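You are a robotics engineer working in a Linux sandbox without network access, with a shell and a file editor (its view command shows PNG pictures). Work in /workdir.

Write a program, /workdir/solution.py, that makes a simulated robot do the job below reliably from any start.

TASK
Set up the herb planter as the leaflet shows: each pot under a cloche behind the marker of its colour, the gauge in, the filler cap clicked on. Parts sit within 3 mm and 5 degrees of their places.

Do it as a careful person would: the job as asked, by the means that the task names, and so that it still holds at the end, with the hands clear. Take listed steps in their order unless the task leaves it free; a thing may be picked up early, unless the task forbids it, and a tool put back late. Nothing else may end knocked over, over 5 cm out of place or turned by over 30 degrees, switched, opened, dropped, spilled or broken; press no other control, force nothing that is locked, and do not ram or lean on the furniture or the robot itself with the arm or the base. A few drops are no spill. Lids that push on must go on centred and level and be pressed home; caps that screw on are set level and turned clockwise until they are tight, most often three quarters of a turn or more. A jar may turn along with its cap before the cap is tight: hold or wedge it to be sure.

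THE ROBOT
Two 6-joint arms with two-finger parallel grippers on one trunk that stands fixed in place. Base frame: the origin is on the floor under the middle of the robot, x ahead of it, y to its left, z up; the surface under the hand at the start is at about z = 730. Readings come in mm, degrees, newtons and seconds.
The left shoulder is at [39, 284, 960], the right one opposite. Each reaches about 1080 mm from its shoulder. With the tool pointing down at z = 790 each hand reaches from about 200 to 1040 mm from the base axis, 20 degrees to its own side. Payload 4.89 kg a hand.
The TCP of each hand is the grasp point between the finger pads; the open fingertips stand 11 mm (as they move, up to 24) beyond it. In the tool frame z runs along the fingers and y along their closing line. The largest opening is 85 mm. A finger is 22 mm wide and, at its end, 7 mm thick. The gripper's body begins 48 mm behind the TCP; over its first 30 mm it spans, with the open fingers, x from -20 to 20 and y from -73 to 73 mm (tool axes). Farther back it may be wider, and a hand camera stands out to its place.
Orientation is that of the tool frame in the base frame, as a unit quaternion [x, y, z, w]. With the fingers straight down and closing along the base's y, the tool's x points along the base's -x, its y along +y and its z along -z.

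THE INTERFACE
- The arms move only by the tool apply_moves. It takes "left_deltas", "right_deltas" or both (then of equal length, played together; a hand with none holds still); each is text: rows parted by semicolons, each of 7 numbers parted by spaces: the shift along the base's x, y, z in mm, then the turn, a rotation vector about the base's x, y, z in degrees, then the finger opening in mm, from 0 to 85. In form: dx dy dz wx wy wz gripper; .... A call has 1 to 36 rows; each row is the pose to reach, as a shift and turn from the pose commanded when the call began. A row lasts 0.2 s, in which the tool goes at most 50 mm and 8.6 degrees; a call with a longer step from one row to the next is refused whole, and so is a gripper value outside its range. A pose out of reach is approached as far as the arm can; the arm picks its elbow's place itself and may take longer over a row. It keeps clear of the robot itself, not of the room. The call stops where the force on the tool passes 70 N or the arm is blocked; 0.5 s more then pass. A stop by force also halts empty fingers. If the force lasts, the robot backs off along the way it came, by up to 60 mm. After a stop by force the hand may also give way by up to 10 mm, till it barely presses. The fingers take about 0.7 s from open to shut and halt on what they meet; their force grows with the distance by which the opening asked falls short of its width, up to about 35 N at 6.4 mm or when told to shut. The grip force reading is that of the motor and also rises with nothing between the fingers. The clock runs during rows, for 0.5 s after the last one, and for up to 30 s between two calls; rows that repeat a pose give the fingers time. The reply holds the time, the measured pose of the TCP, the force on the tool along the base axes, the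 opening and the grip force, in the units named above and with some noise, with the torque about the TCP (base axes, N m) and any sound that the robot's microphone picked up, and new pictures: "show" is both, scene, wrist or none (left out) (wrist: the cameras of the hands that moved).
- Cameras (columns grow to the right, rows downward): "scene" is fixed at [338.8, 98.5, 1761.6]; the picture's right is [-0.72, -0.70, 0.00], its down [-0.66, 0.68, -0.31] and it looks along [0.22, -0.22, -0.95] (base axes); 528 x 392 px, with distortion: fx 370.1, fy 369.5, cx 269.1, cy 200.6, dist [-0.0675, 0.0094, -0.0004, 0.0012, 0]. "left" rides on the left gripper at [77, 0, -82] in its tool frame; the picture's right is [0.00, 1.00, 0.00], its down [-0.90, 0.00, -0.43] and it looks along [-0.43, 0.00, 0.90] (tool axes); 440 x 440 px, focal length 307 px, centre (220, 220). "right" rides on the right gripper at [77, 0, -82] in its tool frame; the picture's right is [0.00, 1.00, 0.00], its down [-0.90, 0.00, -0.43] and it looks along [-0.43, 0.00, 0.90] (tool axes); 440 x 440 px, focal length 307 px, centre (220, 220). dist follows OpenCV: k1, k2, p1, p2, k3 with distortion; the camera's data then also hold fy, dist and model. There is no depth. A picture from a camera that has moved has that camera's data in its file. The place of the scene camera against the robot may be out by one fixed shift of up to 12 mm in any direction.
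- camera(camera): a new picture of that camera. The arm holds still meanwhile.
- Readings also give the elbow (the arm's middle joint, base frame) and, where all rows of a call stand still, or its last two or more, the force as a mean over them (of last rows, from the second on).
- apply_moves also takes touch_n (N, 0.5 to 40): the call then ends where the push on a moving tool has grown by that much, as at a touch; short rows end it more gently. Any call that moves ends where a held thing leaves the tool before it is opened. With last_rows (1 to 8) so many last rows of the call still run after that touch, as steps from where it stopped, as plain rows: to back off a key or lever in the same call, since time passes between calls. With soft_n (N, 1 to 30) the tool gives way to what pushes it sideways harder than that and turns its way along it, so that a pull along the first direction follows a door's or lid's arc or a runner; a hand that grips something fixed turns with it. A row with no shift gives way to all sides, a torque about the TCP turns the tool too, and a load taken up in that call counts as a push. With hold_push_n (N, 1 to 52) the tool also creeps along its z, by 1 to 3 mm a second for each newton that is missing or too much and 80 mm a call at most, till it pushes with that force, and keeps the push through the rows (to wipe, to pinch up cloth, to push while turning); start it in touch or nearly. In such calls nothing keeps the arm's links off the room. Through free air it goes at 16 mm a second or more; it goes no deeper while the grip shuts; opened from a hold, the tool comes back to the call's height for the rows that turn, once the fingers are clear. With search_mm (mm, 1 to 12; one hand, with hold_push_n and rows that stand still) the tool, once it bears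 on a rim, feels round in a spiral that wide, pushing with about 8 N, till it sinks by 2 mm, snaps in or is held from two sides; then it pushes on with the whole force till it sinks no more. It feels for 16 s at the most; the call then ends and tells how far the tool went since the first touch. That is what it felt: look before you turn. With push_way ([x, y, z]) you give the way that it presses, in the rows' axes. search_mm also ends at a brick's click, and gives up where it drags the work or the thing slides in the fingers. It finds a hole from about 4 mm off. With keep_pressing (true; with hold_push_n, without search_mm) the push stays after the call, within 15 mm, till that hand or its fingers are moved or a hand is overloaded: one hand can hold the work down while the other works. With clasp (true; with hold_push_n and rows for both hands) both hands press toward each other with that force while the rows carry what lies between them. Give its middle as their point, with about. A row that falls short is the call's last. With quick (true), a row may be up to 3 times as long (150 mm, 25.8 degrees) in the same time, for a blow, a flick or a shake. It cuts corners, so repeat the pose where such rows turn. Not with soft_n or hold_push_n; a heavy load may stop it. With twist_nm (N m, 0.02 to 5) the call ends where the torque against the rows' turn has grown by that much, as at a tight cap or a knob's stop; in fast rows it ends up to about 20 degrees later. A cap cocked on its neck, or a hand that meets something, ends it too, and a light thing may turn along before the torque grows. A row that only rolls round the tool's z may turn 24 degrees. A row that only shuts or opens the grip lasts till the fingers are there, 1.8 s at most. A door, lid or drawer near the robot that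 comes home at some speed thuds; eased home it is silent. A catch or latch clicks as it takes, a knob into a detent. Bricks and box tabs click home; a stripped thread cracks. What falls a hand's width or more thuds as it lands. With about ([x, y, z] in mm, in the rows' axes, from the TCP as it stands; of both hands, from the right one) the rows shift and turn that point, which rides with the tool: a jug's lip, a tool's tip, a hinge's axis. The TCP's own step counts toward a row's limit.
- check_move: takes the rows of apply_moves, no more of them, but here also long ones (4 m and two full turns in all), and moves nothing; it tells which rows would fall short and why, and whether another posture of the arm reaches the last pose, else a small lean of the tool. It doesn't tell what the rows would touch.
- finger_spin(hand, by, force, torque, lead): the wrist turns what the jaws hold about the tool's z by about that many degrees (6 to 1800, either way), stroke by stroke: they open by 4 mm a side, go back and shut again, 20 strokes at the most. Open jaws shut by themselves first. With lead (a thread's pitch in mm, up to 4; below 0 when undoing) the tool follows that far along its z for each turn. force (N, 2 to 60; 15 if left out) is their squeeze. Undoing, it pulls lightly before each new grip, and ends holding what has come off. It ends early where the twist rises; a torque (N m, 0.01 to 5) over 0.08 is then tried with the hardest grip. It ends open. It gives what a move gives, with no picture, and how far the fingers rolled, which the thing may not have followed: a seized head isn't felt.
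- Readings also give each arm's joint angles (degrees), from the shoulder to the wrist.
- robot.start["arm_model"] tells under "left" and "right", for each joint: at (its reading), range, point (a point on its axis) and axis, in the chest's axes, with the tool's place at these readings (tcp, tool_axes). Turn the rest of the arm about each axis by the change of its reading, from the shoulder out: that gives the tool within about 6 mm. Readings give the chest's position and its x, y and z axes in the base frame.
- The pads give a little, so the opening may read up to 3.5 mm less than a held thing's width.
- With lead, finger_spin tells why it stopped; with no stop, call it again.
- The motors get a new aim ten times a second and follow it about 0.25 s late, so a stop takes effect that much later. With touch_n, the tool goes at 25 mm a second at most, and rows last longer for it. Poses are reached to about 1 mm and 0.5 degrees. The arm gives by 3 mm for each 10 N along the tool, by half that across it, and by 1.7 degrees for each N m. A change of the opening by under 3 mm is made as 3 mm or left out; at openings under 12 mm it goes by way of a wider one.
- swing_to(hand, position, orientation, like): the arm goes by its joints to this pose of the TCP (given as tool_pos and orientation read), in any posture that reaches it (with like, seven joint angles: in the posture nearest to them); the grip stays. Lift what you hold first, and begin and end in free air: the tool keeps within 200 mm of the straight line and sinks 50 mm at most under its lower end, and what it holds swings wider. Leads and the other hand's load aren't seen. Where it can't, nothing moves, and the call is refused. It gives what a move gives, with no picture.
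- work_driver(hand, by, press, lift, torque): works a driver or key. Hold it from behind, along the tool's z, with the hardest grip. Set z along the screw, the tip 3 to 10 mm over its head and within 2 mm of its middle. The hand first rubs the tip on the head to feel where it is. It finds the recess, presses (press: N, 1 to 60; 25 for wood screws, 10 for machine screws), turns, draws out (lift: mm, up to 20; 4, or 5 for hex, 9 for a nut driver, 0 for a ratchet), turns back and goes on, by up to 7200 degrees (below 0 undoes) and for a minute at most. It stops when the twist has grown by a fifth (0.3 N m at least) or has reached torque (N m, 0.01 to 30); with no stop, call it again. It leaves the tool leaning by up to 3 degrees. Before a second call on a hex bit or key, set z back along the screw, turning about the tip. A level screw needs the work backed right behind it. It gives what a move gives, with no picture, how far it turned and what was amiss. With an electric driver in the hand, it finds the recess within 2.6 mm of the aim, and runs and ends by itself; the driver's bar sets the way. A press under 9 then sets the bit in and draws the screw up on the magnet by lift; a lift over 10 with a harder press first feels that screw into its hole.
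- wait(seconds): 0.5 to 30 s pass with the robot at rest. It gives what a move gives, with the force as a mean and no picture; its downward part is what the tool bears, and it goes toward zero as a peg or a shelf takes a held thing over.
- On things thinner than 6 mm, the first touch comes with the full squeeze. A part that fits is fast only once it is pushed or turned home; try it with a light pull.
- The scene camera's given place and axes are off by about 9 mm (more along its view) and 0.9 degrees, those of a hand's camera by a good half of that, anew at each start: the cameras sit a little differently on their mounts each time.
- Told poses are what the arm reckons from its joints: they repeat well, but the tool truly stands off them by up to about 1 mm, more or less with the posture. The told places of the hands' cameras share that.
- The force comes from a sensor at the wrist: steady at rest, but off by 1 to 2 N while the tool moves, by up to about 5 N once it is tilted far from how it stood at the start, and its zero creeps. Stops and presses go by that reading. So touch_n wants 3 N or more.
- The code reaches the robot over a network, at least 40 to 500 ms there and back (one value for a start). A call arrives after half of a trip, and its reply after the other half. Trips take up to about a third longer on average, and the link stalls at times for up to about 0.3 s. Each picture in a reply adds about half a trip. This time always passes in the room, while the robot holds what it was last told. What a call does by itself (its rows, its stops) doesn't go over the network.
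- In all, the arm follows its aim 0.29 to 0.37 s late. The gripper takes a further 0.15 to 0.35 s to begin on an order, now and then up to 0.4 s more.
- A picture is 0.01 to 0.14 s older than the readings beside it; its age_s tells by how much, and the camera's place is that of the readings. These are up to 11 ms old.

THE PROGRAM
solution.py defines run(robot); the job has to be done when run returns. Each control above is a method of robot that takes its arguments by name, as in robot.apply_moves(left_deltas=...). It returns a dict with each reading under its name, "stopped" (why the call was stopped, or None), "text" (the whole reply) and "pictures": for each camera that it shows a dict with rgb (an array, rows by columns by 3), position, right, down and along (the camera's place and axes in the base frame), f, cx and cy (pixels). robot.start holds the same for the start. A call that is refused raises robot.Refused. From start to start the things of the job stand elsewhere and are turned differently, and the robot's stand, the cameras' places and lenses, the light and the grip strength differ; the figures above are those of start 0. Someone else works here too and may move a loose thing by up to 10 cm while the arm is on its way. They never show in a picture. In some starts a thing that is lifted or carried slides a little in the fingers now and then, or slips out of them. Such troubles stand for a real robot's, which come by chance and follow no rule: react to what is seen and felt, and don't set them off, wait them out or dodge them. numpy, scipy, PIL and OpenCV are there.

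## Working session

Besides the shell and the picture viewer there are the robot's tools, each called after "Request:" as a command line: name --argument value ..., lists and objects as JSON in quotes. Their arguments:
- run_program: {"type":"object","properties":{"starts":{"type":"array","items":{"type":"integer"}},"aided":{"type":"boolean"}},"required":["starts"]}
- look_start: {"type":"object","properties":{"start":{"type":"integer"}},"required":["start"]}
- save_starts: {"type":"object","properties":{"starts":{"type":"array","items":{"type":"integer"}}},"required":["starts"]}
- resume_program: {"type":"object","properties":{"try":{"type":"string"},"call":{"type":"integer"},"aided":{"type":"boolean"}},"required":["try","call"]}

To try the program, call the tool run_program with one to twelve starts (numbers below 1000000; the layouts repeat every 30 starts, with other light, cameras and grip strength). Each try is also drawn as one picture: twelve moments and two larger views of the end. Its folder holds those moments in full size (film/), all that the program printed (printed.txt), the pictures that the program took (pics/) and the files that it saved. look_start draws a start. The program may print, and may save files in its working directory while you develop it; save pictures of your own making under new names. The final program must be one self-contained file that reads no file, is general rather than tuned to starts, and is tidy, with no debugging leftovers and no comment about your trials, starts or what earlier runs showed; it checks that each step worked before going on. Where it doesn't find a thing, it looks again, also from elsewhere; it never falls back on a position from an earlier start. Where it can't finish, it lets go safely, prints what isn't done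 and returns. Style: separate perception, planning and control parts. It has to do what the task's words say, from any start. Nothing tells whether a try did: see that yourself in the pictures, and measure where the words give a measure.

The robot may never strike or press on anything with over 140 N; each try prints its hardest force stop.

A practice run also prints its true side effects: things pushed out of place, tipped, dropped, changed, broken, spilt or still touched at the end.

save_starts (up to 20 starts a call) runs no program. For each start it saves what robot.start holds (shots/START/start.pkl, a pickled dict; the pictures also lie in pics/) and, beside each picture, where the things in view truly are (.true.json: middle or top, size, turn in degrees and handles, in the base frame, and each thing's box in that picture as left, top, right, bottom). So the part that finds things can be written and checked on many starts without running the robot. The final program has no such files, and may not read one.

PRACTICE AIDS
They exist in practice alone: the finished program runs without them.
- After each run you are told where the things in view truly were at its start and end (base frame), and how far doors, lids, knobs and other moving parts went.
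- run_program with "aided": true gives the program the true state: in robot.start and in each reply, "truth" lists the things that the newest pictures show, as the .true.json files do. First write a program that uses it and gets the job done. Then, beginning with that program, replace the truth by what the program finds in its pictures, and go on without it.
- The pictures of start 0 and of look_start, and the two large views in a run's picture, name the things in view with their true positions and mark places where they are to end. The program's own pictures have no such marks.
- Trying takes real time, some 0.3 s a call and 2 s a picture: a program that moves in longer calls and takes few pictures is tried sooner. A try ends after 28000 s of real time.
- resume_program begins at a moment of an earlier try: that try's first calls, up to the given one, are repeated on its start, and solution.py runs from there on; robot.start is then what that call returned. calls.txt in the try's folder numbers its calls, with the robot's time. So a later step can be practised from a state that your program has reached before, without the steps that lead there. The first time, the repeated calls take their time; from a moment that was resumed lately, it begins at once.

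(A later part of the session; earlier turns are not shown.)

```bash
cd /workdir && cat runs/013_start29/printed.txt | head -40; wc runs/013_start29/log.txt; grep -v "fit .* \[0" runs/013_start29/log.txt | cut -c1-190 | head -260
```

```text
the deck: it does not go into its seat
the red pot: it does not sit in its seat
the red pot: the red pot is not where it was
the red pot: the red pot is not where it was
the red pot: the red pot is not where it was
the red pot: the red pot is not where it was
the blue pot: the hand cannot get at its seat
the blue pot: the hand cannot get at its seat
the blue pot: the hand cannot get at its seat
the blue pot: the hand cannot get at its seat
the blue pot: the hand cannot get at its seat
the gauge: it does not go into its seat
the gauge: the gauge is not where it was
the gauge: the gauge is not where it was
the gauge: the gauge is not where it was
the gauge: the gauge is not where it was
cloche 1: it does not go into its seat
cloche 1: cloche 1 is not where it was
cloche 1: it is nowhere to be seen
cloche 1: cloche 1 is not where it was
cloche 1: it is nowhere to be seen
cloche 3: it does not go into its seat
cloche 3: cloche 3 is not where it was
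cloche 3: no hand can get at it
cloche 3: no hand can get at it
cloche 3: no hand can get at it
Not done: the red pot is not in its place.
Not done: the blue pot is not in its place.
Not done: the gauge is not in its place.
Not done: cloche 1 is not in its place.
Not done: cloche 3 is not in its place.
  535  9397 48996 runs/013_start29/log.txt
[4 7s] look v001 left (349.6 230.8 1069.9 yaw 0.0 tilt 0.1) gap 85.3
[6 10s] look v002 left (650.8 228.9 1069.9 yaw -0.0 tilt 11.9) gap 85.3
[8 13s] look v003 left (629.3 -40.0 1070.2 yaw -0.0 tilt 11.9) gap 85.3
[10 16s] look v004 left (350.2 -39.6 1069.6 yaw 0.1 tilt 0.5) gap 85.3
[15 25s] look v005 right (350.1 -589.4 1069.9 yaw 0.0 tilt 0.1) gap 85.3
[17 28s] look v006 right (650.0 -590.9 1070.0 yaw -0.1 tilt 11.8) gap 85.3
[19 32s] look v007 right (629.7 -309.2 1070.1 yaw -0.1 tilt 11.8) gap 85.3
[21 35s] look v008 right (350.2 -310.4 1069.7 yaw 0.2 tilt 0.4) gap 85.3
[21 35s]    fit the trough [8] (615.5 -215.4 730.0 yaw 13.1 tilt 0.0) 1.00/159 err [-1.5 -4.4  0. ] yaw -0.9
[21 35s]    fit the trough [4] (615.7 -209.5 730.0 yaw 13.8 tilt 0.0) 1.00/57 err [-1.3  1.5 -0. ] yaw -0.2
[21 35s]    fit the trough [8] (615.3 -215.4 730.0 yaw 13.1 tilt 0.0) 1.00/159 err [-1.7 -4.4  0. ] yaw -0.9
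[21 35s]    fit the trough [4] (615.6 -209.5 730.0 yaw 13.8 tilt 0.0) 1.00/57 err [-1.4  1.5  0. ] yaw -0.2
[21 35s]    fit the trough [8] (615.6 -215.3 730.0 yaw 13.1 tilt 0.0) 1.00/159 err [-1.4 -4.3  0. ] yaw -0.9
[21 35s]    fit the trough [4] (615.8 -209.5 730.0 yaw 13.9 tilt 0.0) 1.00/57 err [-1.2  1.5 -0. ] yaw -0.1
[21 35s]    fit the trough [8] (551.1 -230.3 730.0 yaw 13.1 tilt 0.0) 0.68/109 err [-65.9 -19.3   0. ] yaw -0.9
[21 35s]    fit the trough [4] (560.8 -223.9 730.0 yaw 12.9 tilt 0.0) 0.46/27 err [-56.2 -12.9   0. ] yaw -1.1
[21 35s]    fit the trough [8] (615.1 -174.4 730.0 yaw -7.6 tilt 0.0) 0.27/21 err [-1.9 36.6 -0. ] yaw -21.6
[21 35s]    fit the trough [4] (610.1 -191.6 730.0 yaw 3.7 tilt 0.0) 0.44/26 err [-6.9 19.4 -0. ] yaw -10.3
[21 35s]    fit the deck [3] (694.8 0.3 751.1 yaw 0.1 tilt 0.1) 1.00/251 err [-0.2  0.3  0.6] yaw 0.1
[21 35s]    fit the deck [4] (694.6 1.0 750.8 yaw 0.2 tilt 0.1) 0.99/246 err [-0.3  1.   0.3] yaw 0.2
[21 35s]    fit the deck [4] (618.7 0.8 750.8 yaw 0.2 tilt 0.1) 0.61/153 err [-76.3   0.8   0.3] yaw 0.2
[21 35s]    fit the deck [3] (618.8 0.1 751.2 yaw 0.1 tilt 0.3) 0.76/144 err [-76.2   0.1   0.7] yaw 0.1
[21 35s]    fit the filler cap [3] (804.9 122.9 740.0 yaw -0.0 tilt 0.0) 1.00/82 err [-0.1  0.9  0.5]
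[21 35s]    fit the red pot [6] (791.0 -497.2 740.0 yaw -0.0 tilt 0.0) 0.84/165 err [ 1.  -2.2  0. ]
[21 35s]    fit the red pot [7] (788.4 -498.1 740.0 yaw 0.0 tilt 0.0) 0.89/181 err [-1.6 -3.1  0. ]
[21 35s]    fit the yellow pot [6] (600.5 -496.0 740.0 yaw -0.0 tilt 0.0) 0.72/100 err [ 0.5 -1.   0. ]
[21 35s]    fit the yellow pot [7] (597.5 -494.8 740.0 yaw 0.0 tilt 0.0) 0.55/101 err [-2.5  0.2  0. ]
[21 35s]    fit the blue pot [6] (703.8 -480.3 740.0 yaw 0.0 tilt 0.0) 0.75/138 err [ 0.8 -1.3  0. ]
[21 35s]    fit the blue pot [7] (700.6 -480.4 740.0 yaw -0.0 tilt 0.0) 0.70/135 err [-2.4 -1.4  0. ]
[21 35s]    fit the red marker [5] (561.9 -839.5 741.0 yaw 0.1 tilt 0.0) 0.41/32 err [-6.110e+01 -9.615e+02  5.000e-01] yaw 0.1
[21 35s]    fit the red marker [6] (554.0 -838.0 741.0 yaw 0.0 tilt 0.0) 0.00/0 err [-6.9e+01 -9.6e+02  5.0e-01] yaw 0.0
[21 35s]    fit the red marker [5] (383.0 -837.8 741.0 yaw -0.4 tilt 0.0) 0.35/27 err [-2.400e+02 -9.598e+02  5.000e-01] yaw -0.4
[21 35s]    fit the red marker [6] (380.0 -836.0 741.0 yaw 0.0 tilt 0.0) 0.00/0 err [-2.43e+02 -9.58e+02  5.00e-01] yaw 0.0
[21 35s]    fit the red marker [2] (623.7 120.9 741.0 yaw -0.7 tilt 0.0) 0.88/69 err [ 0.7 -1.1  0.5] yaw -0.7
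[21 35s]    fit the red marker [3] (622.9 122.4 741.0 yaw 1.8 tilt 0.0) 0.97/76 err [-0.1  0.4  0.5] yaw 1.8
[21 35s]    fit the red marker [5] (441.4 -838.6 741.0 yaw 12.2 tilt 0.0) 0.15/12 err [-1.816e+02 -9.606e+02  5.000e-01] yaw 12.2
[21 35s]    fit the red marker [6] (440.0 -840.0 741.0 yaw 20.0 tilt 0.0) 0.00/0 err [-1.83e+02 -9.62e+02  5.00e-01] yaw 20.0
[21 35s]    fit the red marker [6] (827.4 -837.8 741.0 yaw -0.1 tilt 0.0) 0.44/34 err [ 2.044e+02 -9.598e+02  5.000e-01] yaw -0.1
[21 35s]    fit the red marker [5] (843.9 -842.0 741.0 yaw 2.2 tilt 0.0) 0.54/21 err [ 2.209e+02 -9.640e+02  5.000e-01] yaw 2.2
[21 35s]    fit the yellow marker [2] (666.0 124.5 741.0 yaw -2.3 tilt 0.0) 0.62/48 err [-2.   2.5  0.5] yaw -2.3
[21 35s]    fit the yellow marker [3] (667.6 121.9 741.0 yaw 3.6 tilt 0.0) 0.62/48 err [-0.4 -0.1  0.5] yaw 3.6
[21 35s]    fit the blue marker [3] (577.6 122.2 741.0 yaw 0.5 tilt 0.0) 1.00/78 err [-0.4  0.2  0.5] yaw 0.5
[21 35s]    fit the gauge [2] (735.9 121.6 740.0 yaw -0.0 tilt 0.0) 1.00/49 err [ 0.9 -0.4  0.5]
[21 35s]    fit the gauge [3] (735.0 122.7 740.0 yaw -0.0 tilt 0.0) 1.00/50 err [-0.   0.7  0.5]
[21 35s]    fit the gauge [6] (1066.5 -771.8 740.0 yaw -0.0 tilt 0.0) 0.50/25 err [ 3.315e+02 -8.938e+02  5.000e-01]
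[21 35s]    fit the gauge [7] (1060.0 -768.0 740.0 yaw 0.0 tilt 0.0) 0.00/0 err [ 3.25e+02 -8.90e+02  5.00e-01]
[21 35s]    fit the gauge [8] (554.1 -276.1 740.0 yaw -0.0 tilt 0.0) 0.49/24 err [-180.9 -398.1    0.5]
[21 35s]    fit the gauge [7] (551.8 -281.8 740.0 yaw -0.0 tilt 0.0) 0.61/17 err [-183.2 -403.8    0.5]
[21 35s]    fit the gauge [3] (1068.2 -41.7 740.0 yaw -0.0 tilt 0.0) 0.80/39 err [ 333.2 -163.7    0.5]
[21 35s]    fit the gauge [2] (1062.0 -42.0 740.0 yaw 0.0 tilt 0.0) 0.00/0 err [ 327.  -164.     0.5]
[21 35s]    fit cloche 1 [6] (694.5 -606.0 740.0 yaw 0.0 tilt 0.0) 1.00/49 err [-0.5 -1.  -0. ]
[21 35s]    fit cloche 1 [5] (692.9 -609.6 740.0 yaw 0.0 tilt 0.0) 1.00/50 err [-2.1 -4.6 -0. ]
[21 35s]    fit cloche 1 [6] (789.4 -607.1 740.0 yaw -0.0 tilt 0.0) 1.00/49 err [-0.6 -2.1 -0. ]
[21 35s]    fit cloche 1 [5] (786.9 -610.6 740.0 yaw 0.0 tilt 0.0) 0.98/49 err [-3.1 -5.6 -0. ]
[21 35s]    fit cloche 1 [6] (599.4 -605.0 740.0 yaw -0.0 tilt 0.0) 1.00/49 err [-0.6  0.  -0. ]
[21 35s]    fit cloche 1 [5] (598.8 -608.6 740.0 yaw 0.0 tilt 0.0) 1.00/50 err [-1.2 -3.6 -0. ]
[21 35s]    fit cloche 2 [6] (789.4 -607.1 740.0 yaw -0.0 tilt 0.0) 1.00/49 err [-0.6 -2.1 -0. ]
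[21 35s]    fit cloche 2 [5] (786.9 -610.6 740.0 yaw 0.0 tilt 0.0) 0.98/49 err [-3.1 -5.6 -0. ]
[21 35s]    fit cloche 2 [6] (599.4 -605.0 740.0 yaw -0.0 tilt 0.0) 1.00/49 err [-0.6  0.  -0. ]
[21 35s]    fit cloche 2 [5] (598.8 -608.6 740.0 yaw 0.0 tilt 0.0) 1.00/50 err [-1.2 -3.6 -0. ]
[21 35s]    fit cloche 3 [6] (599.4 -605.0 740.0 yaw -0.0 tilt 0.0) 1.00/49 err [-0.6  0.  -0. ]
[21 35s]    fit cloche 3 [5] (598.8 -608.6 740.0 yaw 0.0 tilt 0.0) 1.00/50 err [-1.2 -3.6 -0. ]
[23 45s] look v009 right (810.2 -352.2 989.5 yaw 0.0 tilt 14.7) gap 85.3
[23 45s] ===== the trough
[25 48s] look v010 right (616.1 -216.0 930.6 yaw 13.2 tilt 0.3) gap 85.3
[25 48s]    fit the trough [10] (615.7 -211.6 730.0 yaw 13.1 tilt 0.0) 1.00/152 err [-1.3 -0.6  0. ] yaw -0.9
[28 51s] look v011 right (627.8 -262.4 845.3 yaw 13.1 tilt 0.3) gap 29.7
[28 51s]    fit the trough [10, 11] (615.7 -211.6 730.0 yaw 13.1 tilt 0.0) 0.96/163 err [-1.3 -0.6  0. ] yaw -0.9
[37 64s] look v012 right (628.1 -261.7 790.2 yaw 13.6 tilt 0.5) gap 5.9
[37 64s]    held the trough change [ 0.   0.3 -0.2] [-0.1 -0.  -0. ] 1.00/20 err [-1.3 -0.3 -0.2] yaw -0.9
[42 78s]    STOP stopped in row 11 (right hand): the force on the tool changed by as much as was asked; the  (367.6 -21.0 792.5 yaw -89.7 tilt 0.4) [-0.5 -0.4 -7.8] gap 5.9
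[42 78s]    release at [ 0.2 -0.3  2.6] tilt 0.2 F [-0.5 -0.4 -7.8]
[45 83s] ===== the deck
[50 96s] look v013 left (694.0 -0.3 901.0 yaw -118.6 tilt 0.2) gap 85.3
[50 96s]    TRUE planter trough [419.0, -22.0, 759.0] yaw 90.0 tilt 0
[53 103s] look v014 left (695.1 0.8 901.2 yaw 51.6 tilt 0.4) gap 85.3
[55 107s] look v015 left (695.2 0.7 901.3 yaw -33.4 tilt 0.3) gap 85.3
[55 107s]    fit the deck [13, 14, 15] (695.3 -0.1 751.2 yaw 0.1 tilt 0.1) 1.00/716 err [ 0.3 -0.   0.7] yaw 0.1
[58 111s] look v016 left (695.1 -42.3 930.1 yaw 0.1 tilt 0.4) gap 85.3
[58 111s]    fit the deck [16] (695.1 -0.5 751.0 yaw 0.1 tilt 0.1) 1.00/239 err [ 0.1 -0.5  0.5] yaw 0.1
[60 113s] look v017 left (695.5 -42.3 833.6 yaw 0.1 tilt 0.1) gap 35.9
[60 113s]    fit the deck [16, 17] (695.2 -0.3 751.2 yaw 0.1 tilt 0.1) 0.99/396 err [ 0.2 -0.3  0.7] yaw 0.1
[65 121s] look v018 left (695.3 -42.4 778.2 yaw 0.1 tilt 0.2) gap 11.9
[65 121s]    held the deck change [-0.  -0.4 -0.1] [-0.3 -0.3  0. ] 0.96/67 err [ 0.2  0.4 -0.4] yaw 0.2
[69 130s] look v019 left (493.1 -20.4 878.4 yaw -90.3 tilt 0.3) gap 11.9
[69 130s]    TRUE planter deck [535.0, -20.0, 854.0] yaw -90.0 tilt 0
[69 130s]    held the deck change [ 0.1 -0.  -0.2] [-0.3 -0.  -0.1] 0.90/63 err [ 0.3 -0.2 -0.4] yaw -0.3
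[75 140s]    STOP stopped in row 9 (left hand): the force on the tool changed by as much as was asked; the c  (377.3 -20.9 823.3 yaw -89.7 tilt 0.8) [ 0.2  0.2 -0.5] gap 11.9
[80 147s]    STOP stopped in row 9 (left hand): the force on the tool changed by as much as was asked; the c  (378.1 -21.6 823.0 yaw -89.5 tilt 0.7) [ 0.  -0.2 -0.9] gap 11.9
[85 154s]    STOP stopped in row 9 (left hand): the force on the tool changed by as much as was asked; the c  (377.3 -21.5 822.2 yaw -89.6 tilt 0.5) [-0.2 -0.6 -0.6] gap 11.9
[85 154s] PRINT the deck: it does not go into its seat
[91 169s] look v020 right (420.4 -21.3 945.2 yaw -37.1 tilt 0.2) gap 85.3
[91 169s]    TRUE planter deck [419.0, -21.0, 794.0] yaw -90.0 tilt 0
[94 176s] look v021 right (419.3 -21.2 945.4 yaw 133.1 tilt 0.2) gap 85.3
[96 180s] look v022 right (419.1 -20.4 945.5 yaw 47.9 tilt 0.2) gap 85.3
[96 180s]    fit the deck [22] (419.0 -22.3 792.0 yaw -90.3 tilt 0.3) 0.99/247 err [ 0.  -1.3  0.5] yaw -0.3
[96 180s]    fit the deck [20, 21, 22] (419.2 -21.6 792.1 yaw -89.8 tilt 0.1) 0.99/738 err [ 0.2 -0.6  0.6] yaw 0.2
[98 183s] look v023 right (377.2 -21.8 930.1 yaw 90.1 tilt 0.2) gap 85.3
[98 183s]    fit the deck [23] (419.1 -21.6 792.3 yaw -89.8 tilt 0.3) 0.97/204 err [ 0.1 -0.5  0.8] yaw 0.2
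[100 185s] look v024 right (376.9 -22.3 874.7 yaw 90.3 tilt 0.1) gap 35.9
[100 185s]    fit the deck [23, 24] (419.2 -21.7 792.2 yaw -89.8 tilt 0.2) 0.98/366 err [ 0.2 -0.7  0.7] yaw 0.2
[109 198s] look v025 right (377.3 -21.5 819.0 yaw 90.0 tilt 0.4) gap 11.9
[109 198s]    held the deck change [-0.1  0.1 -0.1] [-0.3  0.4 -0.1] 0.93/79 err [ 0.3  0.5 -0.4] yaw 0.1
[113 204s] look v026 right (493.1 -19.0 878.8 yaw 90.5 tilt 0.8) gap 11.9
[113 204s]    held the deck change [ 0.1  0.  -0.1] [ 0.  -0.1 -0.1] 0.94/80 err [ 0.3 -0.   0.5] yaw -0.5 ttilt 1
[119 215s]    STOP stopped in row 7 (right hand): the force on the tool changed by as much as was asked; the   (377.2 -19.8 825.0 yaw 90.2 tilt 0.7) [ 0.3 -0.1 -1. ] gap 11.9
[125 223s]    STOP stopped in row 4 (right hand): the force on the tool changed by as much as was asked; the   (377.1 -21.1 820.7 yaw 90.2 tilt 0.7) [-0.6 -0.3  0.6] gap 11.9
[125 223s]    release at [ 1.2 -0.2  1.7] tilt 0.2 F [-0.6 -0.3  0.6]
[130 230s] look v027 right (377.4 -20.7 930.3 yaw 90.2 tilt 1.1) gap 84.8
[130 230s]    fit the deck [27] (419.3 -21.6 792.0 yaw -89.7 tilt 0.0) 0.98/209 err [ 0.3 -0.6  0.5] yaw 0.3
[130 230s] ===== the filler cap
[134 242s] look v028 left (805.8 122.7 929.8 yaw -14.7 tilt 0.1) gap 85.3
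[134 242s]    fit the filler cap [28] (805.3 121.9 740.0 yaw -15.0 tilt 0.0) 1.00/82 err [ 0.3 -0.1  0.5]
[136 244s] look v029 left (805.1 121.3 822.8 yaw -15.2 tilt 0.1) gap 54.3
[136 244s]    fit the filler cap [28, 29] (805.4 121.9 740.0 yaw -15.0 tilt 0.0) 1.00/164 err [ 0.4 -0.1  0.5]
[143 254s] look v030 left (805.4 122.0 767.4 yaw -15.2 tilt 0.1) gap 28.9
[143 254s]    held the filler cap change [-0.  -0.1  0.3] [-0.  -1.4  0. ] 0.96/49 err [ 0.2  0.2 -0.2]
[147 263s] look v031 left (441.8 -139.1 868.6 yaw -90.2 tilt 0.3) gap 28.9
[147 263s]    TRUE filler cap [442.0, -139.0, 850.0] yaw -165.0 tilt 0
[147 263s]    held the filler cap change [ 0.3 -0.  -0.3] [ 0.  -1.8  0. ] 1.00/49 err [-0.3  0.3 -0.5]
[147 263s]    fit the deck [31] (418.2 -21.2 792.0 yaw -89.2 tilt 0.0) 0.98/81 err [-0.8 -0.2  0.5] yaw 0.8
[150 266s] look v032 left (442.0 -138.6 839.8 yaw -89.0 tilt 1.7) gap 28.9
[150 266s]    TRUE filler cap [442.0, -138.0, 821.0] yaw -164.0 tilt 2
[150 266s]    held the filler cap change [ 0.1 -0.  -0. ] [ 0.  -0.4  0. ] 0.98/48 err [ 0.  -0.2 -0.5] ttilt 2
[150 266s]    fit the deck [32] (418.4 -21.3 792.0 yaw -89.3 tilt 0.0) 0.92/57 err [-0.6 -0.3  0.5] yaw 0.7
[155 274s]    STOP stopped in row 6 (left hand): the force on the tool changed by as much as was asked; the c  (441.8 -139.2 821.0 yaw -89.5 tilt 2.0) [0.2 0.1 1.2] gap 28.9
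[155 274s]    release at [ 0.4 -0.   1.3] tilt 0.2 F [0.2 0.1 1.2]
[161 286s]    STOP stopped in row 7 (left hand): the force on the tool changed by as much as was asked; the c  (441.7 -138.5 834.3 yaw -89.5 tilt 0.3) [-0.2 -0.3  1.3] gap 0.0
[166 294s]      snap (441.8 -138.2 832.6 yaw -89.0 tilt 0.3) [-5.9  6.2 29.6] gap 0.0
[169 298s] look v033 left (441.8 -138.3 930.6 yaw -89.2 tilt 0.3) gap 85.3
[169 298s]    TRUE filler cap [442.0, -138.0, 801.0] yaw -164.0 tilt 0
[169 298s]    fit the deck [33] (418.5 -21.3 792.0 yaw -89.3 tilt 0.0) 1.00/119 err [-0.5 -0.3  0.5] yaw 0.7
[169 298s]    fit the filler cap [33] (441.8 -138.3 792.0 yaw -89.3 tilt 0.0) 1.00/82 err [-0.2 -0.3 -0.5]
[169 298s] ===== the red pot
[174 309s] look v034 right (787.9 -498.2 929.8 yaw -0.2 tilt 0.2) gap 84.8
[174 309s]    fit the red pot [34] (790.1 -495.4 740.0 yaw -0.0 tilt 0.0) 0.73/109 err [ 0.1 -0.4  0. ]
[174 309s]    fit the blue pot [34] (702.8 -478.9 740.0 yaw 0.0 tilt 0.0) 0.75/83 err [-0.2  0.1  0. ]
[174 309s]    fit cloche 2 [34] (790.0 -605.6 740.0 yaw 0.0 tilt 0.0) 1.00/49 err [ 0.  -0.6 -0. ]
[176 311s] look v035 right (791.0 -495.3 860.1 yaw 0.3 tilt 0.5) gap 79.9
[176 311s]    fit the red pot [34, 35] (790.2 -495.4 740.0 yaw -0.0 tilt 0.0) 0.69/214 err [ 0.2 -0.4  0. ]
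[185 325s] look v036 right (790.6 -495.1 805.3 yaw -0.3 tilt 0.1) gap 55.9
[185 325s]    held the red pot change [-0.9 -0.1  3.2] [-0.2 -0.5 -0. ] 0.81/137 err [-1.  -0.1  3.2]
[190 337s] look v037 right (428.4 70.5 906.5 yaw 0.2 tilt 0.2) gap 55.9
[190 337s]    TRUE red basil pot [428.0, 70.0, 869.0] yaw -90.0 tilt 0
[190 337s]    held the red pot change [-0.1 -0.1 -0.1] [-0.1  0.5 -0. ] 0.74/126 err [-0.1  0.3  0. ]
[190 337s]    fit the deck [37] (418.8 -21.2 792.0 yaw -89.6 tilt 0.0) 0.99/119 err [-0.2 -0.2  0.5] yaw 0.4
[193 340s] look v038 right (428.0 70.9 865.7 yaw 0.3 tilt 0.7) gap 55.9
[193 340s]    TRUE red basil pot [428.0, 71.0, 828.0] yaw -89.0 tilt 1
[193 340s]    held the red pot change [0.  0.2 0.3] [ 0.1 -0.4  0. ] 0.78/133 err [ 0.1 -0.2  0.5] ttilt 1
[193 340s]    fit the deck [38] (419.0 -21.2 792.0 yaw -89.6 tilt 0.0) 0.99/104 err [ 0.  -0.2  0.5] yaw 0.4
[199 352s]    STOP stopped in row 6 (right hand): the force on the tool changed by as much as was asked; the   (428.8 71.0 815.3 yaw 0.2 tilt 0.0) [0.4 0.2 0.8] gap 55.9
[199 352s]    release at [-0.2  0.3  0. ] tilt 0.1 F [0.4 0.2 0.8]
[204 358s] look v039 right (428.6 70.8 930.1 yaw 0.2 tilt 0.0) gap 85.3
[204 358s]    TRUE red basil pot [428.0, 71.0, 778.0] yaw -89.0 tilt 0
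[204 358s]    fit the deck [39] (418.9 -21.4 792.0 yaw -89.6 tilt 0.0) 0.87/146 err [-0.1 -0.4  0.5] yaw 0.4
[204 358s]    fit the red pot [39] (428.2 70.7 750.0 yaw 0.4 tilt 0.0) 0.53/70 err [ 0.2 -0.3 -0. ]
[204 358s] PRINT the red pot: it does not sit in its seat
[209 370s] look v040 left (428.3 70.7 929.7 yaw 30.4 tilt 0.2) gap 85.3
[209 370s]    fit the red pot [40] (430.3 71.6 740.0 yaw 30.4 tilt 0.0) 0.42/57 err [  2.3   0.6 -10. ]
[209 370s]    fit the red pot [40] (430.3 71.5 740.0 yaw -0.0 tilt 0.0) 0.41/56 err [  2.3   0.5 -10. ]
[209 370s] PRINT the red pot: the red pot is not where it was
[211 373s] look v041 left (398.2 11.0 1000.6 yaw 0.1 tilt 0.2) gap 85.3
[213 375s] look v042 left (398.4 130.2 999.9 yaw 0.1 tilt 0.4) gap 85.3
[213 375s]    fit the red pot [42] (432.2 68.0 740.0 yaw 0.0 tilt 0.0) 0.43/68 err [  4.2  -3.  -10. ]
[213 375s]    fit the red pot [41] (432.0 73.4 740.0 yaw -0.0 tilt 0.0) 0.49/79 err [  4.    2.4 -10. ]
[215 376s] look v043 left (439.5 140.8 1069.9 yaw 0.1 tilt 0.1) gap 85.3
[217 380s] look v044 left (739.8 139.8 1069.7 yaw -0.3 tilt 12.1) gap 85.3
[219 382s] look v045 left (720.0 -129.9 1069.7 yaw 0.1 tilt 11.7) gap 85.3
[221 386s] look v046 left (440.4 -130.0 1070.5 yaw 0.1 tilt 0.2) gap 85.3
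[226 395s] look v047 right (440.0 -680.2 1069.2 yaw -0.3 tilt 0.0) gap 85.3
[228 398s] look v048 right (740.1 -679.9 1070.2 yaw -0.0 tilt 11.8) gap 85.3
[230 402s] look v049 right (720.1 -399.4 1070.4 yaw 0.0 tilt 12.2) gap 85.3
[232 405s] look v050 right (439.5 -400.7 1069.5 yaw 0.1 tilt 0.2) gap 85.3
[232 405s]    fit the red pot [43] (429.6 68.5 740.0 yaw -0.0 tilt 0.0) 0.61/80 err [  1.6  -2.5 -10. ]
[232 405s]    fit the red pot [46] (429.3 75.9 740.0 yaw -0.0 tilt 0.0) 0.55/103 err [  1.3   4.9 -10. ]
[236 413s] look v051 left (430.6 68.4 929.3 yaw -30.4 tilt 0.4) gap 85.3
[236 413s]    fit the red pot [51] (430.0 70.3 740.0 yaw -30.0 tilt 0.0) 0.39/51 err [  2.   -0.7 -10. ]
[236 413s]    fit the red pot [51] (430.1 70.4 740.0 yaw 0.0 tilt 0.0) 0.38/50 err [  2.1  -0.6 -10. ]
[236 413s] PRINT the red pot: the red pot is not where it was
[238 415s] look v052 left (398.9 8.5 1000.5 yaw 0.1 tilt 0.3) gap 85.3
[240 417s] look v053 left (400.4 128.5 1000.0 yaw -0.0 tilt 0.2) gap 85.3
[240 417s]    fit the red pot [53] (432.3 68.0 740.0 yaw 0.0 tilt 0.0) 0.46/73 err [  4.3  -3.  -10. ]
[240 417s]    fit the red pot [52] (431.3 74.1 740.0 yaw -0.0 tilt 0.0) 0.42/69 err [  3.3   3.1 -10. ]
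[242 420s] look v054 left (289.1 339.8 1070.1 yaw 0.0 tilt 0.0) gap 85.3
[244 423s] look v055 left (590.7 340.3 1070.0 yaw 0.1 tilt 12.1) gap 85.3
[246 426s] look v056 left (570.0 69.7 1069.8 yaw -0.2 tilt 12.2) gap 85.3
[248 430s] look v057 left (289.5 70.8 1069.9 yaw -0.1 tilt 0.2) gap 85.3
[252 437s] look v058 right (289.8 -480.0 1069.8 yaw 0.1 tilt 0.0) gap 85.3
[254 440s] look v059 right (589.7 -479.7 1069.9 yaw -0.1 tilt 11.9) gap 85.3
[256 444s] look v060 right (569.7 -200.2 1069.6 yaw -0.1 tilt 11.9) gap 85.3
[258 447s] look v061 right (290.2 -200.2 1069.9 yaw -0.1 tilt 0.5) gap 85.3
[258 447s]    fit the red pot [57] (433.9 71.0 740.0 yaw 0.0 tilt 0.0) 0.68/128 err [  5.9   0.  -10. ]
[258 447s]    fit the red pot [54] (435.1 63.9 740.0 yaw -0.0 tilt 0.0) 0.47/78 err [  7.1  -7.1 -10. ]
[262 456s] look v062 left (434.0 70.2 930.2 yaw 30.1 tilt 0.1) gap 85.3
[262 456s]    fit the red pot [62] (429.5 72.3 740.0 yaw 30.0 tilt 0.0) 0.35/46 err [  1.5   1.3 -10. ]
[262 456s]    fit the red pot [62] (429.6 72.2 740.0 yaw -0.0 tilt 0.0) 0.34/45 err [  1.6   1.2 -10. ]
[262 456s] PRINT the red pot: the red pot is not where it was
[264 459s] look v063 left (403.5 10.7 999.8 yaw 0.3 tilt 0.2) gap 85.3
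[266 460s] look v064 left (404.6 131.8 1000.4 yaw -0.1 tilt 0.3) gap 85.3
[266 460s]    fit the red pot [64] (431.9 67.0 740.0 yaw -0.0 tilt 0.0) 0.59/92 err [  3.9  -4.  -10. ]
[266 460s]    fit the red pot [63] (431.5 73.3 740.0 yaw -0.0 tilt 0.0) 0.45/72 err [  3.5   2.3 -10. ]
[268 463s] look v065 left (431.8 66.6 929.9 yaw -0.1 tilt 0.2) gap 85.3
[268 463s]    fit the red pot [65] (429.8 71.9 740.0 yaw -0.0 tilt 0.0) 0.41/54 err [  1.8   0.9 -10. ]
[268 463s]    fit the red pot [65] (429.7 71.9 740.0 yaw -0.0 tilt 0.0) 0.39/51 err [  1.7   0.9 -10. ]
[268 463s] PRINT the red pot: the red pot is not where it was
[268 463s] ===== the yellow pot
[272 471s] look v066 right (600.5 -496.2 930.1 yaw -14.6 tilt 0.3) gap 85.3
[272 471s]    fit the yellow pot [66] (599.0 -495.2 740.0 yaw -15.0 tilt 0.0) 0.80/116 err [-1.  -0.2  0. ]
[272 471s]    fit the blue pot [66] (702.9 -479.6 740.0 yaw 0.0 tilt 0.0) 0.70/138 err [-0.1 -0.6  0. ]
[272 471s]    fit cloche 1 [66] (694.9 -605.7 740.0 yaw 0.0 tilt 0.0) 0.93/41 err [-0.1 -0.7 -0. ]
[272 471s]    fit cloche 3 [66] (600.0 -605.6 740.0 yaw 0.0 tilt 0.0) 1.00/51 err [-0.  -0.6 -0. ]
[274 473s] look v067 right (599.2 -495.7 859.9 yaw -15.2 tilt 0.3) gap 79.9
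[274 473s]    fit the yellow pot [66, 67] (599.3 -494.8 740.0 yaw -15.0 tilt 0.0) 0.63/195 err [-0.7  0.2  0. ]
[283 487s] look v068 right (599.6 -494.3 804.5 yaw -15.1 tilt 0.2) gap 55.6
[283 487s]    held the yellow pot change [-0.6 -0.3  3.7] [-0.1 -0.2 -0. ] 0.74/127 err [-1.3  0.6  3.7]
[288 497s] look v069 right (429.2 -6.2 906.1 yaw 0.3 tilt 0.3) gap 55.6
[288 497s]    TRUE yellow chives pot [430.0, -6.0, 869.0] yaw -75.0 tilt 0
[288 497s]    held the yellow pot change [ 0.5  0.1 -0.4] [-0.   0.2 -0. ] 0.76/129 err [-0.4  0.2 -0.1]
[288 497s]    fit the deck [69] (419.0 -21.3 792.0 yaw -89.6 tilt 0.0) 0.96/156 err [-0.  -0.3  0.5] yaw 0.4
[291 500s] look v070 right (428.9 -5.3 865.2 yaw 0.3 tilt 0.4) gap 55.6
[291 500s]    TRUE yellow chives pot [430.0, -6.0, 829.0] yaw -75.0 tilt 0
[291 500s]    held the yellow pot change [-0.   0.   0.1] [ 0.1 -0.2  0. ] 0.75/128 err [-0.6  0.6 -1. ]
[291 500s]    fit the deck [70] (419.1 -21.2 792.0 yaw -89.6 tilt 0.0) 0.95/121 err [ 0.1 -0.2  0.5] yaw 0.4
[297 512s]    STOP stopped in row 6 (right hand): the force on the tool changed by as much as was asked; the   (428.4 -5.4 814.4 yaw 0.3 tilt 0.2) [0.1 0.1 0.9] gap 55.6
[297 512s]    release at [-0.6  0.  -0.7] tilt 0.3 F [0.1 0.1 0.9]
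[302 519s] look v071 right (427.8 -5.4 930.2 yaw 0.3 tilt 0.3) gap 85.3
[302 519s]    TRUE yellow chives pot [429.0, -5.0, 778.0] yaw -75.0 tilt 0
[302 519s]    fit the deck [71] (419.0 -21.2 792.0 yaw -89.7 tilt 0.0) 0.89/209 err [ 0.  -0.2  0.5] yaw 0.3
[302 519s]    fit the yellow pot [71] (429.5 -6.4 750.0 yaw 0.3 tilt 0.0) 0.69/91 err [ 0.5 -1.4  0. ]
[302 519s] ===== the blue pot
[304 524s] look v072 right (703.3 -479.7 929.4 yaw -0.2 tilt 0.1) gap 85.3
[304 524s]    fit the blue pot [72] (703.0 -479.5 740.0 yaw 0.0 tilt 0.0) 0.65/95 err [-0.  -0.5  0. ]
[304 524s]    fit cloche 1 [72] (695.2 -605.7 740.0 yaw 0.0 tilt 0.0) 1.00/51 err [ 0.2 -0.7 -0. ]
[304 524s]    fit cloche 2 [72] (790.1 -605.3 740.0 yaw 0.0 tilt 0.0) 1.00/25 err [ 0.1 -0.3  0. ]
[306 526s] look v073 right (703.4 -479.0 859.8 yaw 0.3 tilt 0.2) gap 80.5
[306 526s]    fit the blue pot [72, 73] (703.0 -479.4 740.0 yaw 0.0 tilt 0.0) 0.63/198 err [ 0.  -0.4  0. ]
[315 539s] look v074 right (702.3 -479.5 804.0 yaw -0.2 tilt 0.4) gap 55.6
[315 539s]    held the blue pot change [-1.3 -0.1  3.6] [ 0.1 -0.3 -0. ] 0.87/142 err [-1.4  0.2  3.6]
[315 539s] PRINT the blue pot: the hand cannot get at its seat
[318 543s] look v075 right (701.9 -479.4 930.2 yaw -0.2 tilt 0.4) gap 75.9
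[318 543s]    fit the blue pot [75] (702.6 -479.6 740.0 yaw -0.0 tilt 0.1) 0.66/98 err [-0.4  0.3 -0. ]
[318 543s]    fit cloche 1 [75] (694.7 -605.3 740.0 yaw 0.0 tilt 0.0) 1.00/51 err [-0.3 -0.3 -0. ]
[320 545s] look v076 right (703.2 -480.0 860.1 yaw -0.2 tilt 0.2) gap 79.9
[320 545s]    fit the blue pot [75, 76] (702.7 -479.6 740.0 yaw -0.0 tilt 0.1) 0.62/195 err [-0.3  0.3  0. ]
[329 559s] look v077 right (702.7 -479.5 804.4 yaw -0.2 tilt 0.4) gap 55.6
[329 559s]    held the blue pot change [-1.  -0.2  3.5] [-0.  -0.3 -0. ] 0.88/145 err [-1.4  0.   3.5]
[329 559s] PRINT the blue pot: the hand cannot get at its seat
[332 563s] look v078 right (702.1 -479.5 930.0 yaw -0.2 tilt 0.4) gap 75.9
[332 563s]    fit the blue pot [78] (702.9 -479.7 740.0 yaw -0.1 tilt 0.3) 0.68/100 err [-0.   0.2 -0. ]
[332 563s]    fit cloche 1 [78] (695.1 -605.5 740.0 yaw 0.0 tilt 0.0) 1.00/51 err [ 0.1 -0.5 -0. ]
[334 565s] look v079 right (703.2 -480.4 859.7 yaw 0.2 tilt 0.3) gap 79.9
[334 565s]    fit the blue pot [78, 79] (703.0 -479.8 740.0 yaw -0.1 tilt 0.3) 0.64/200 err [ 0.1  0.  -0. ]
[341 576s] look v080 right (703.4 -480.4 805.3 yaw -0.2 tilt 0.4) gap 55.6
[341 576s]    held the blue pot change [-1.1 -0.4  3.5] [-0.1 -0.3 -0. ] 0.88/142 err [-1.2 -0.8  3.5]
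[341 576s] PRINT the blue pot: the hand cannot get at its seat
[344 580s] look v081 right (703.1 -480.2 930.2 yaw -0.2 tilt 0.4) gap 75.9
[344 580s]    fit the blue pot [81] (703.0 -480.4 740.0 yaw -0.1 tilt 0.4) 0.66/97 err [ 0.1 -0.6 -0. ]
[344 580s]    fit cloche 1 [81] (695.1 -605.6 740.0 yaw 0.0 tilt 0.0) 1.00/49 err [ 0.1 -0.6 -0. ]
[346 582s] look v082 right (704.1 -480.8 858.8 yaw -0.2 tilt 0.4) gap 79.9
[346 582s]    fit the blue pot [81, 82] (703.1 -480.2 740.0 yaw -0.1 tilt 0.4) 0.63/198 err [ 0.2 -0.4 -0. ]
```

View /workdir/runs/013_start29/film.png

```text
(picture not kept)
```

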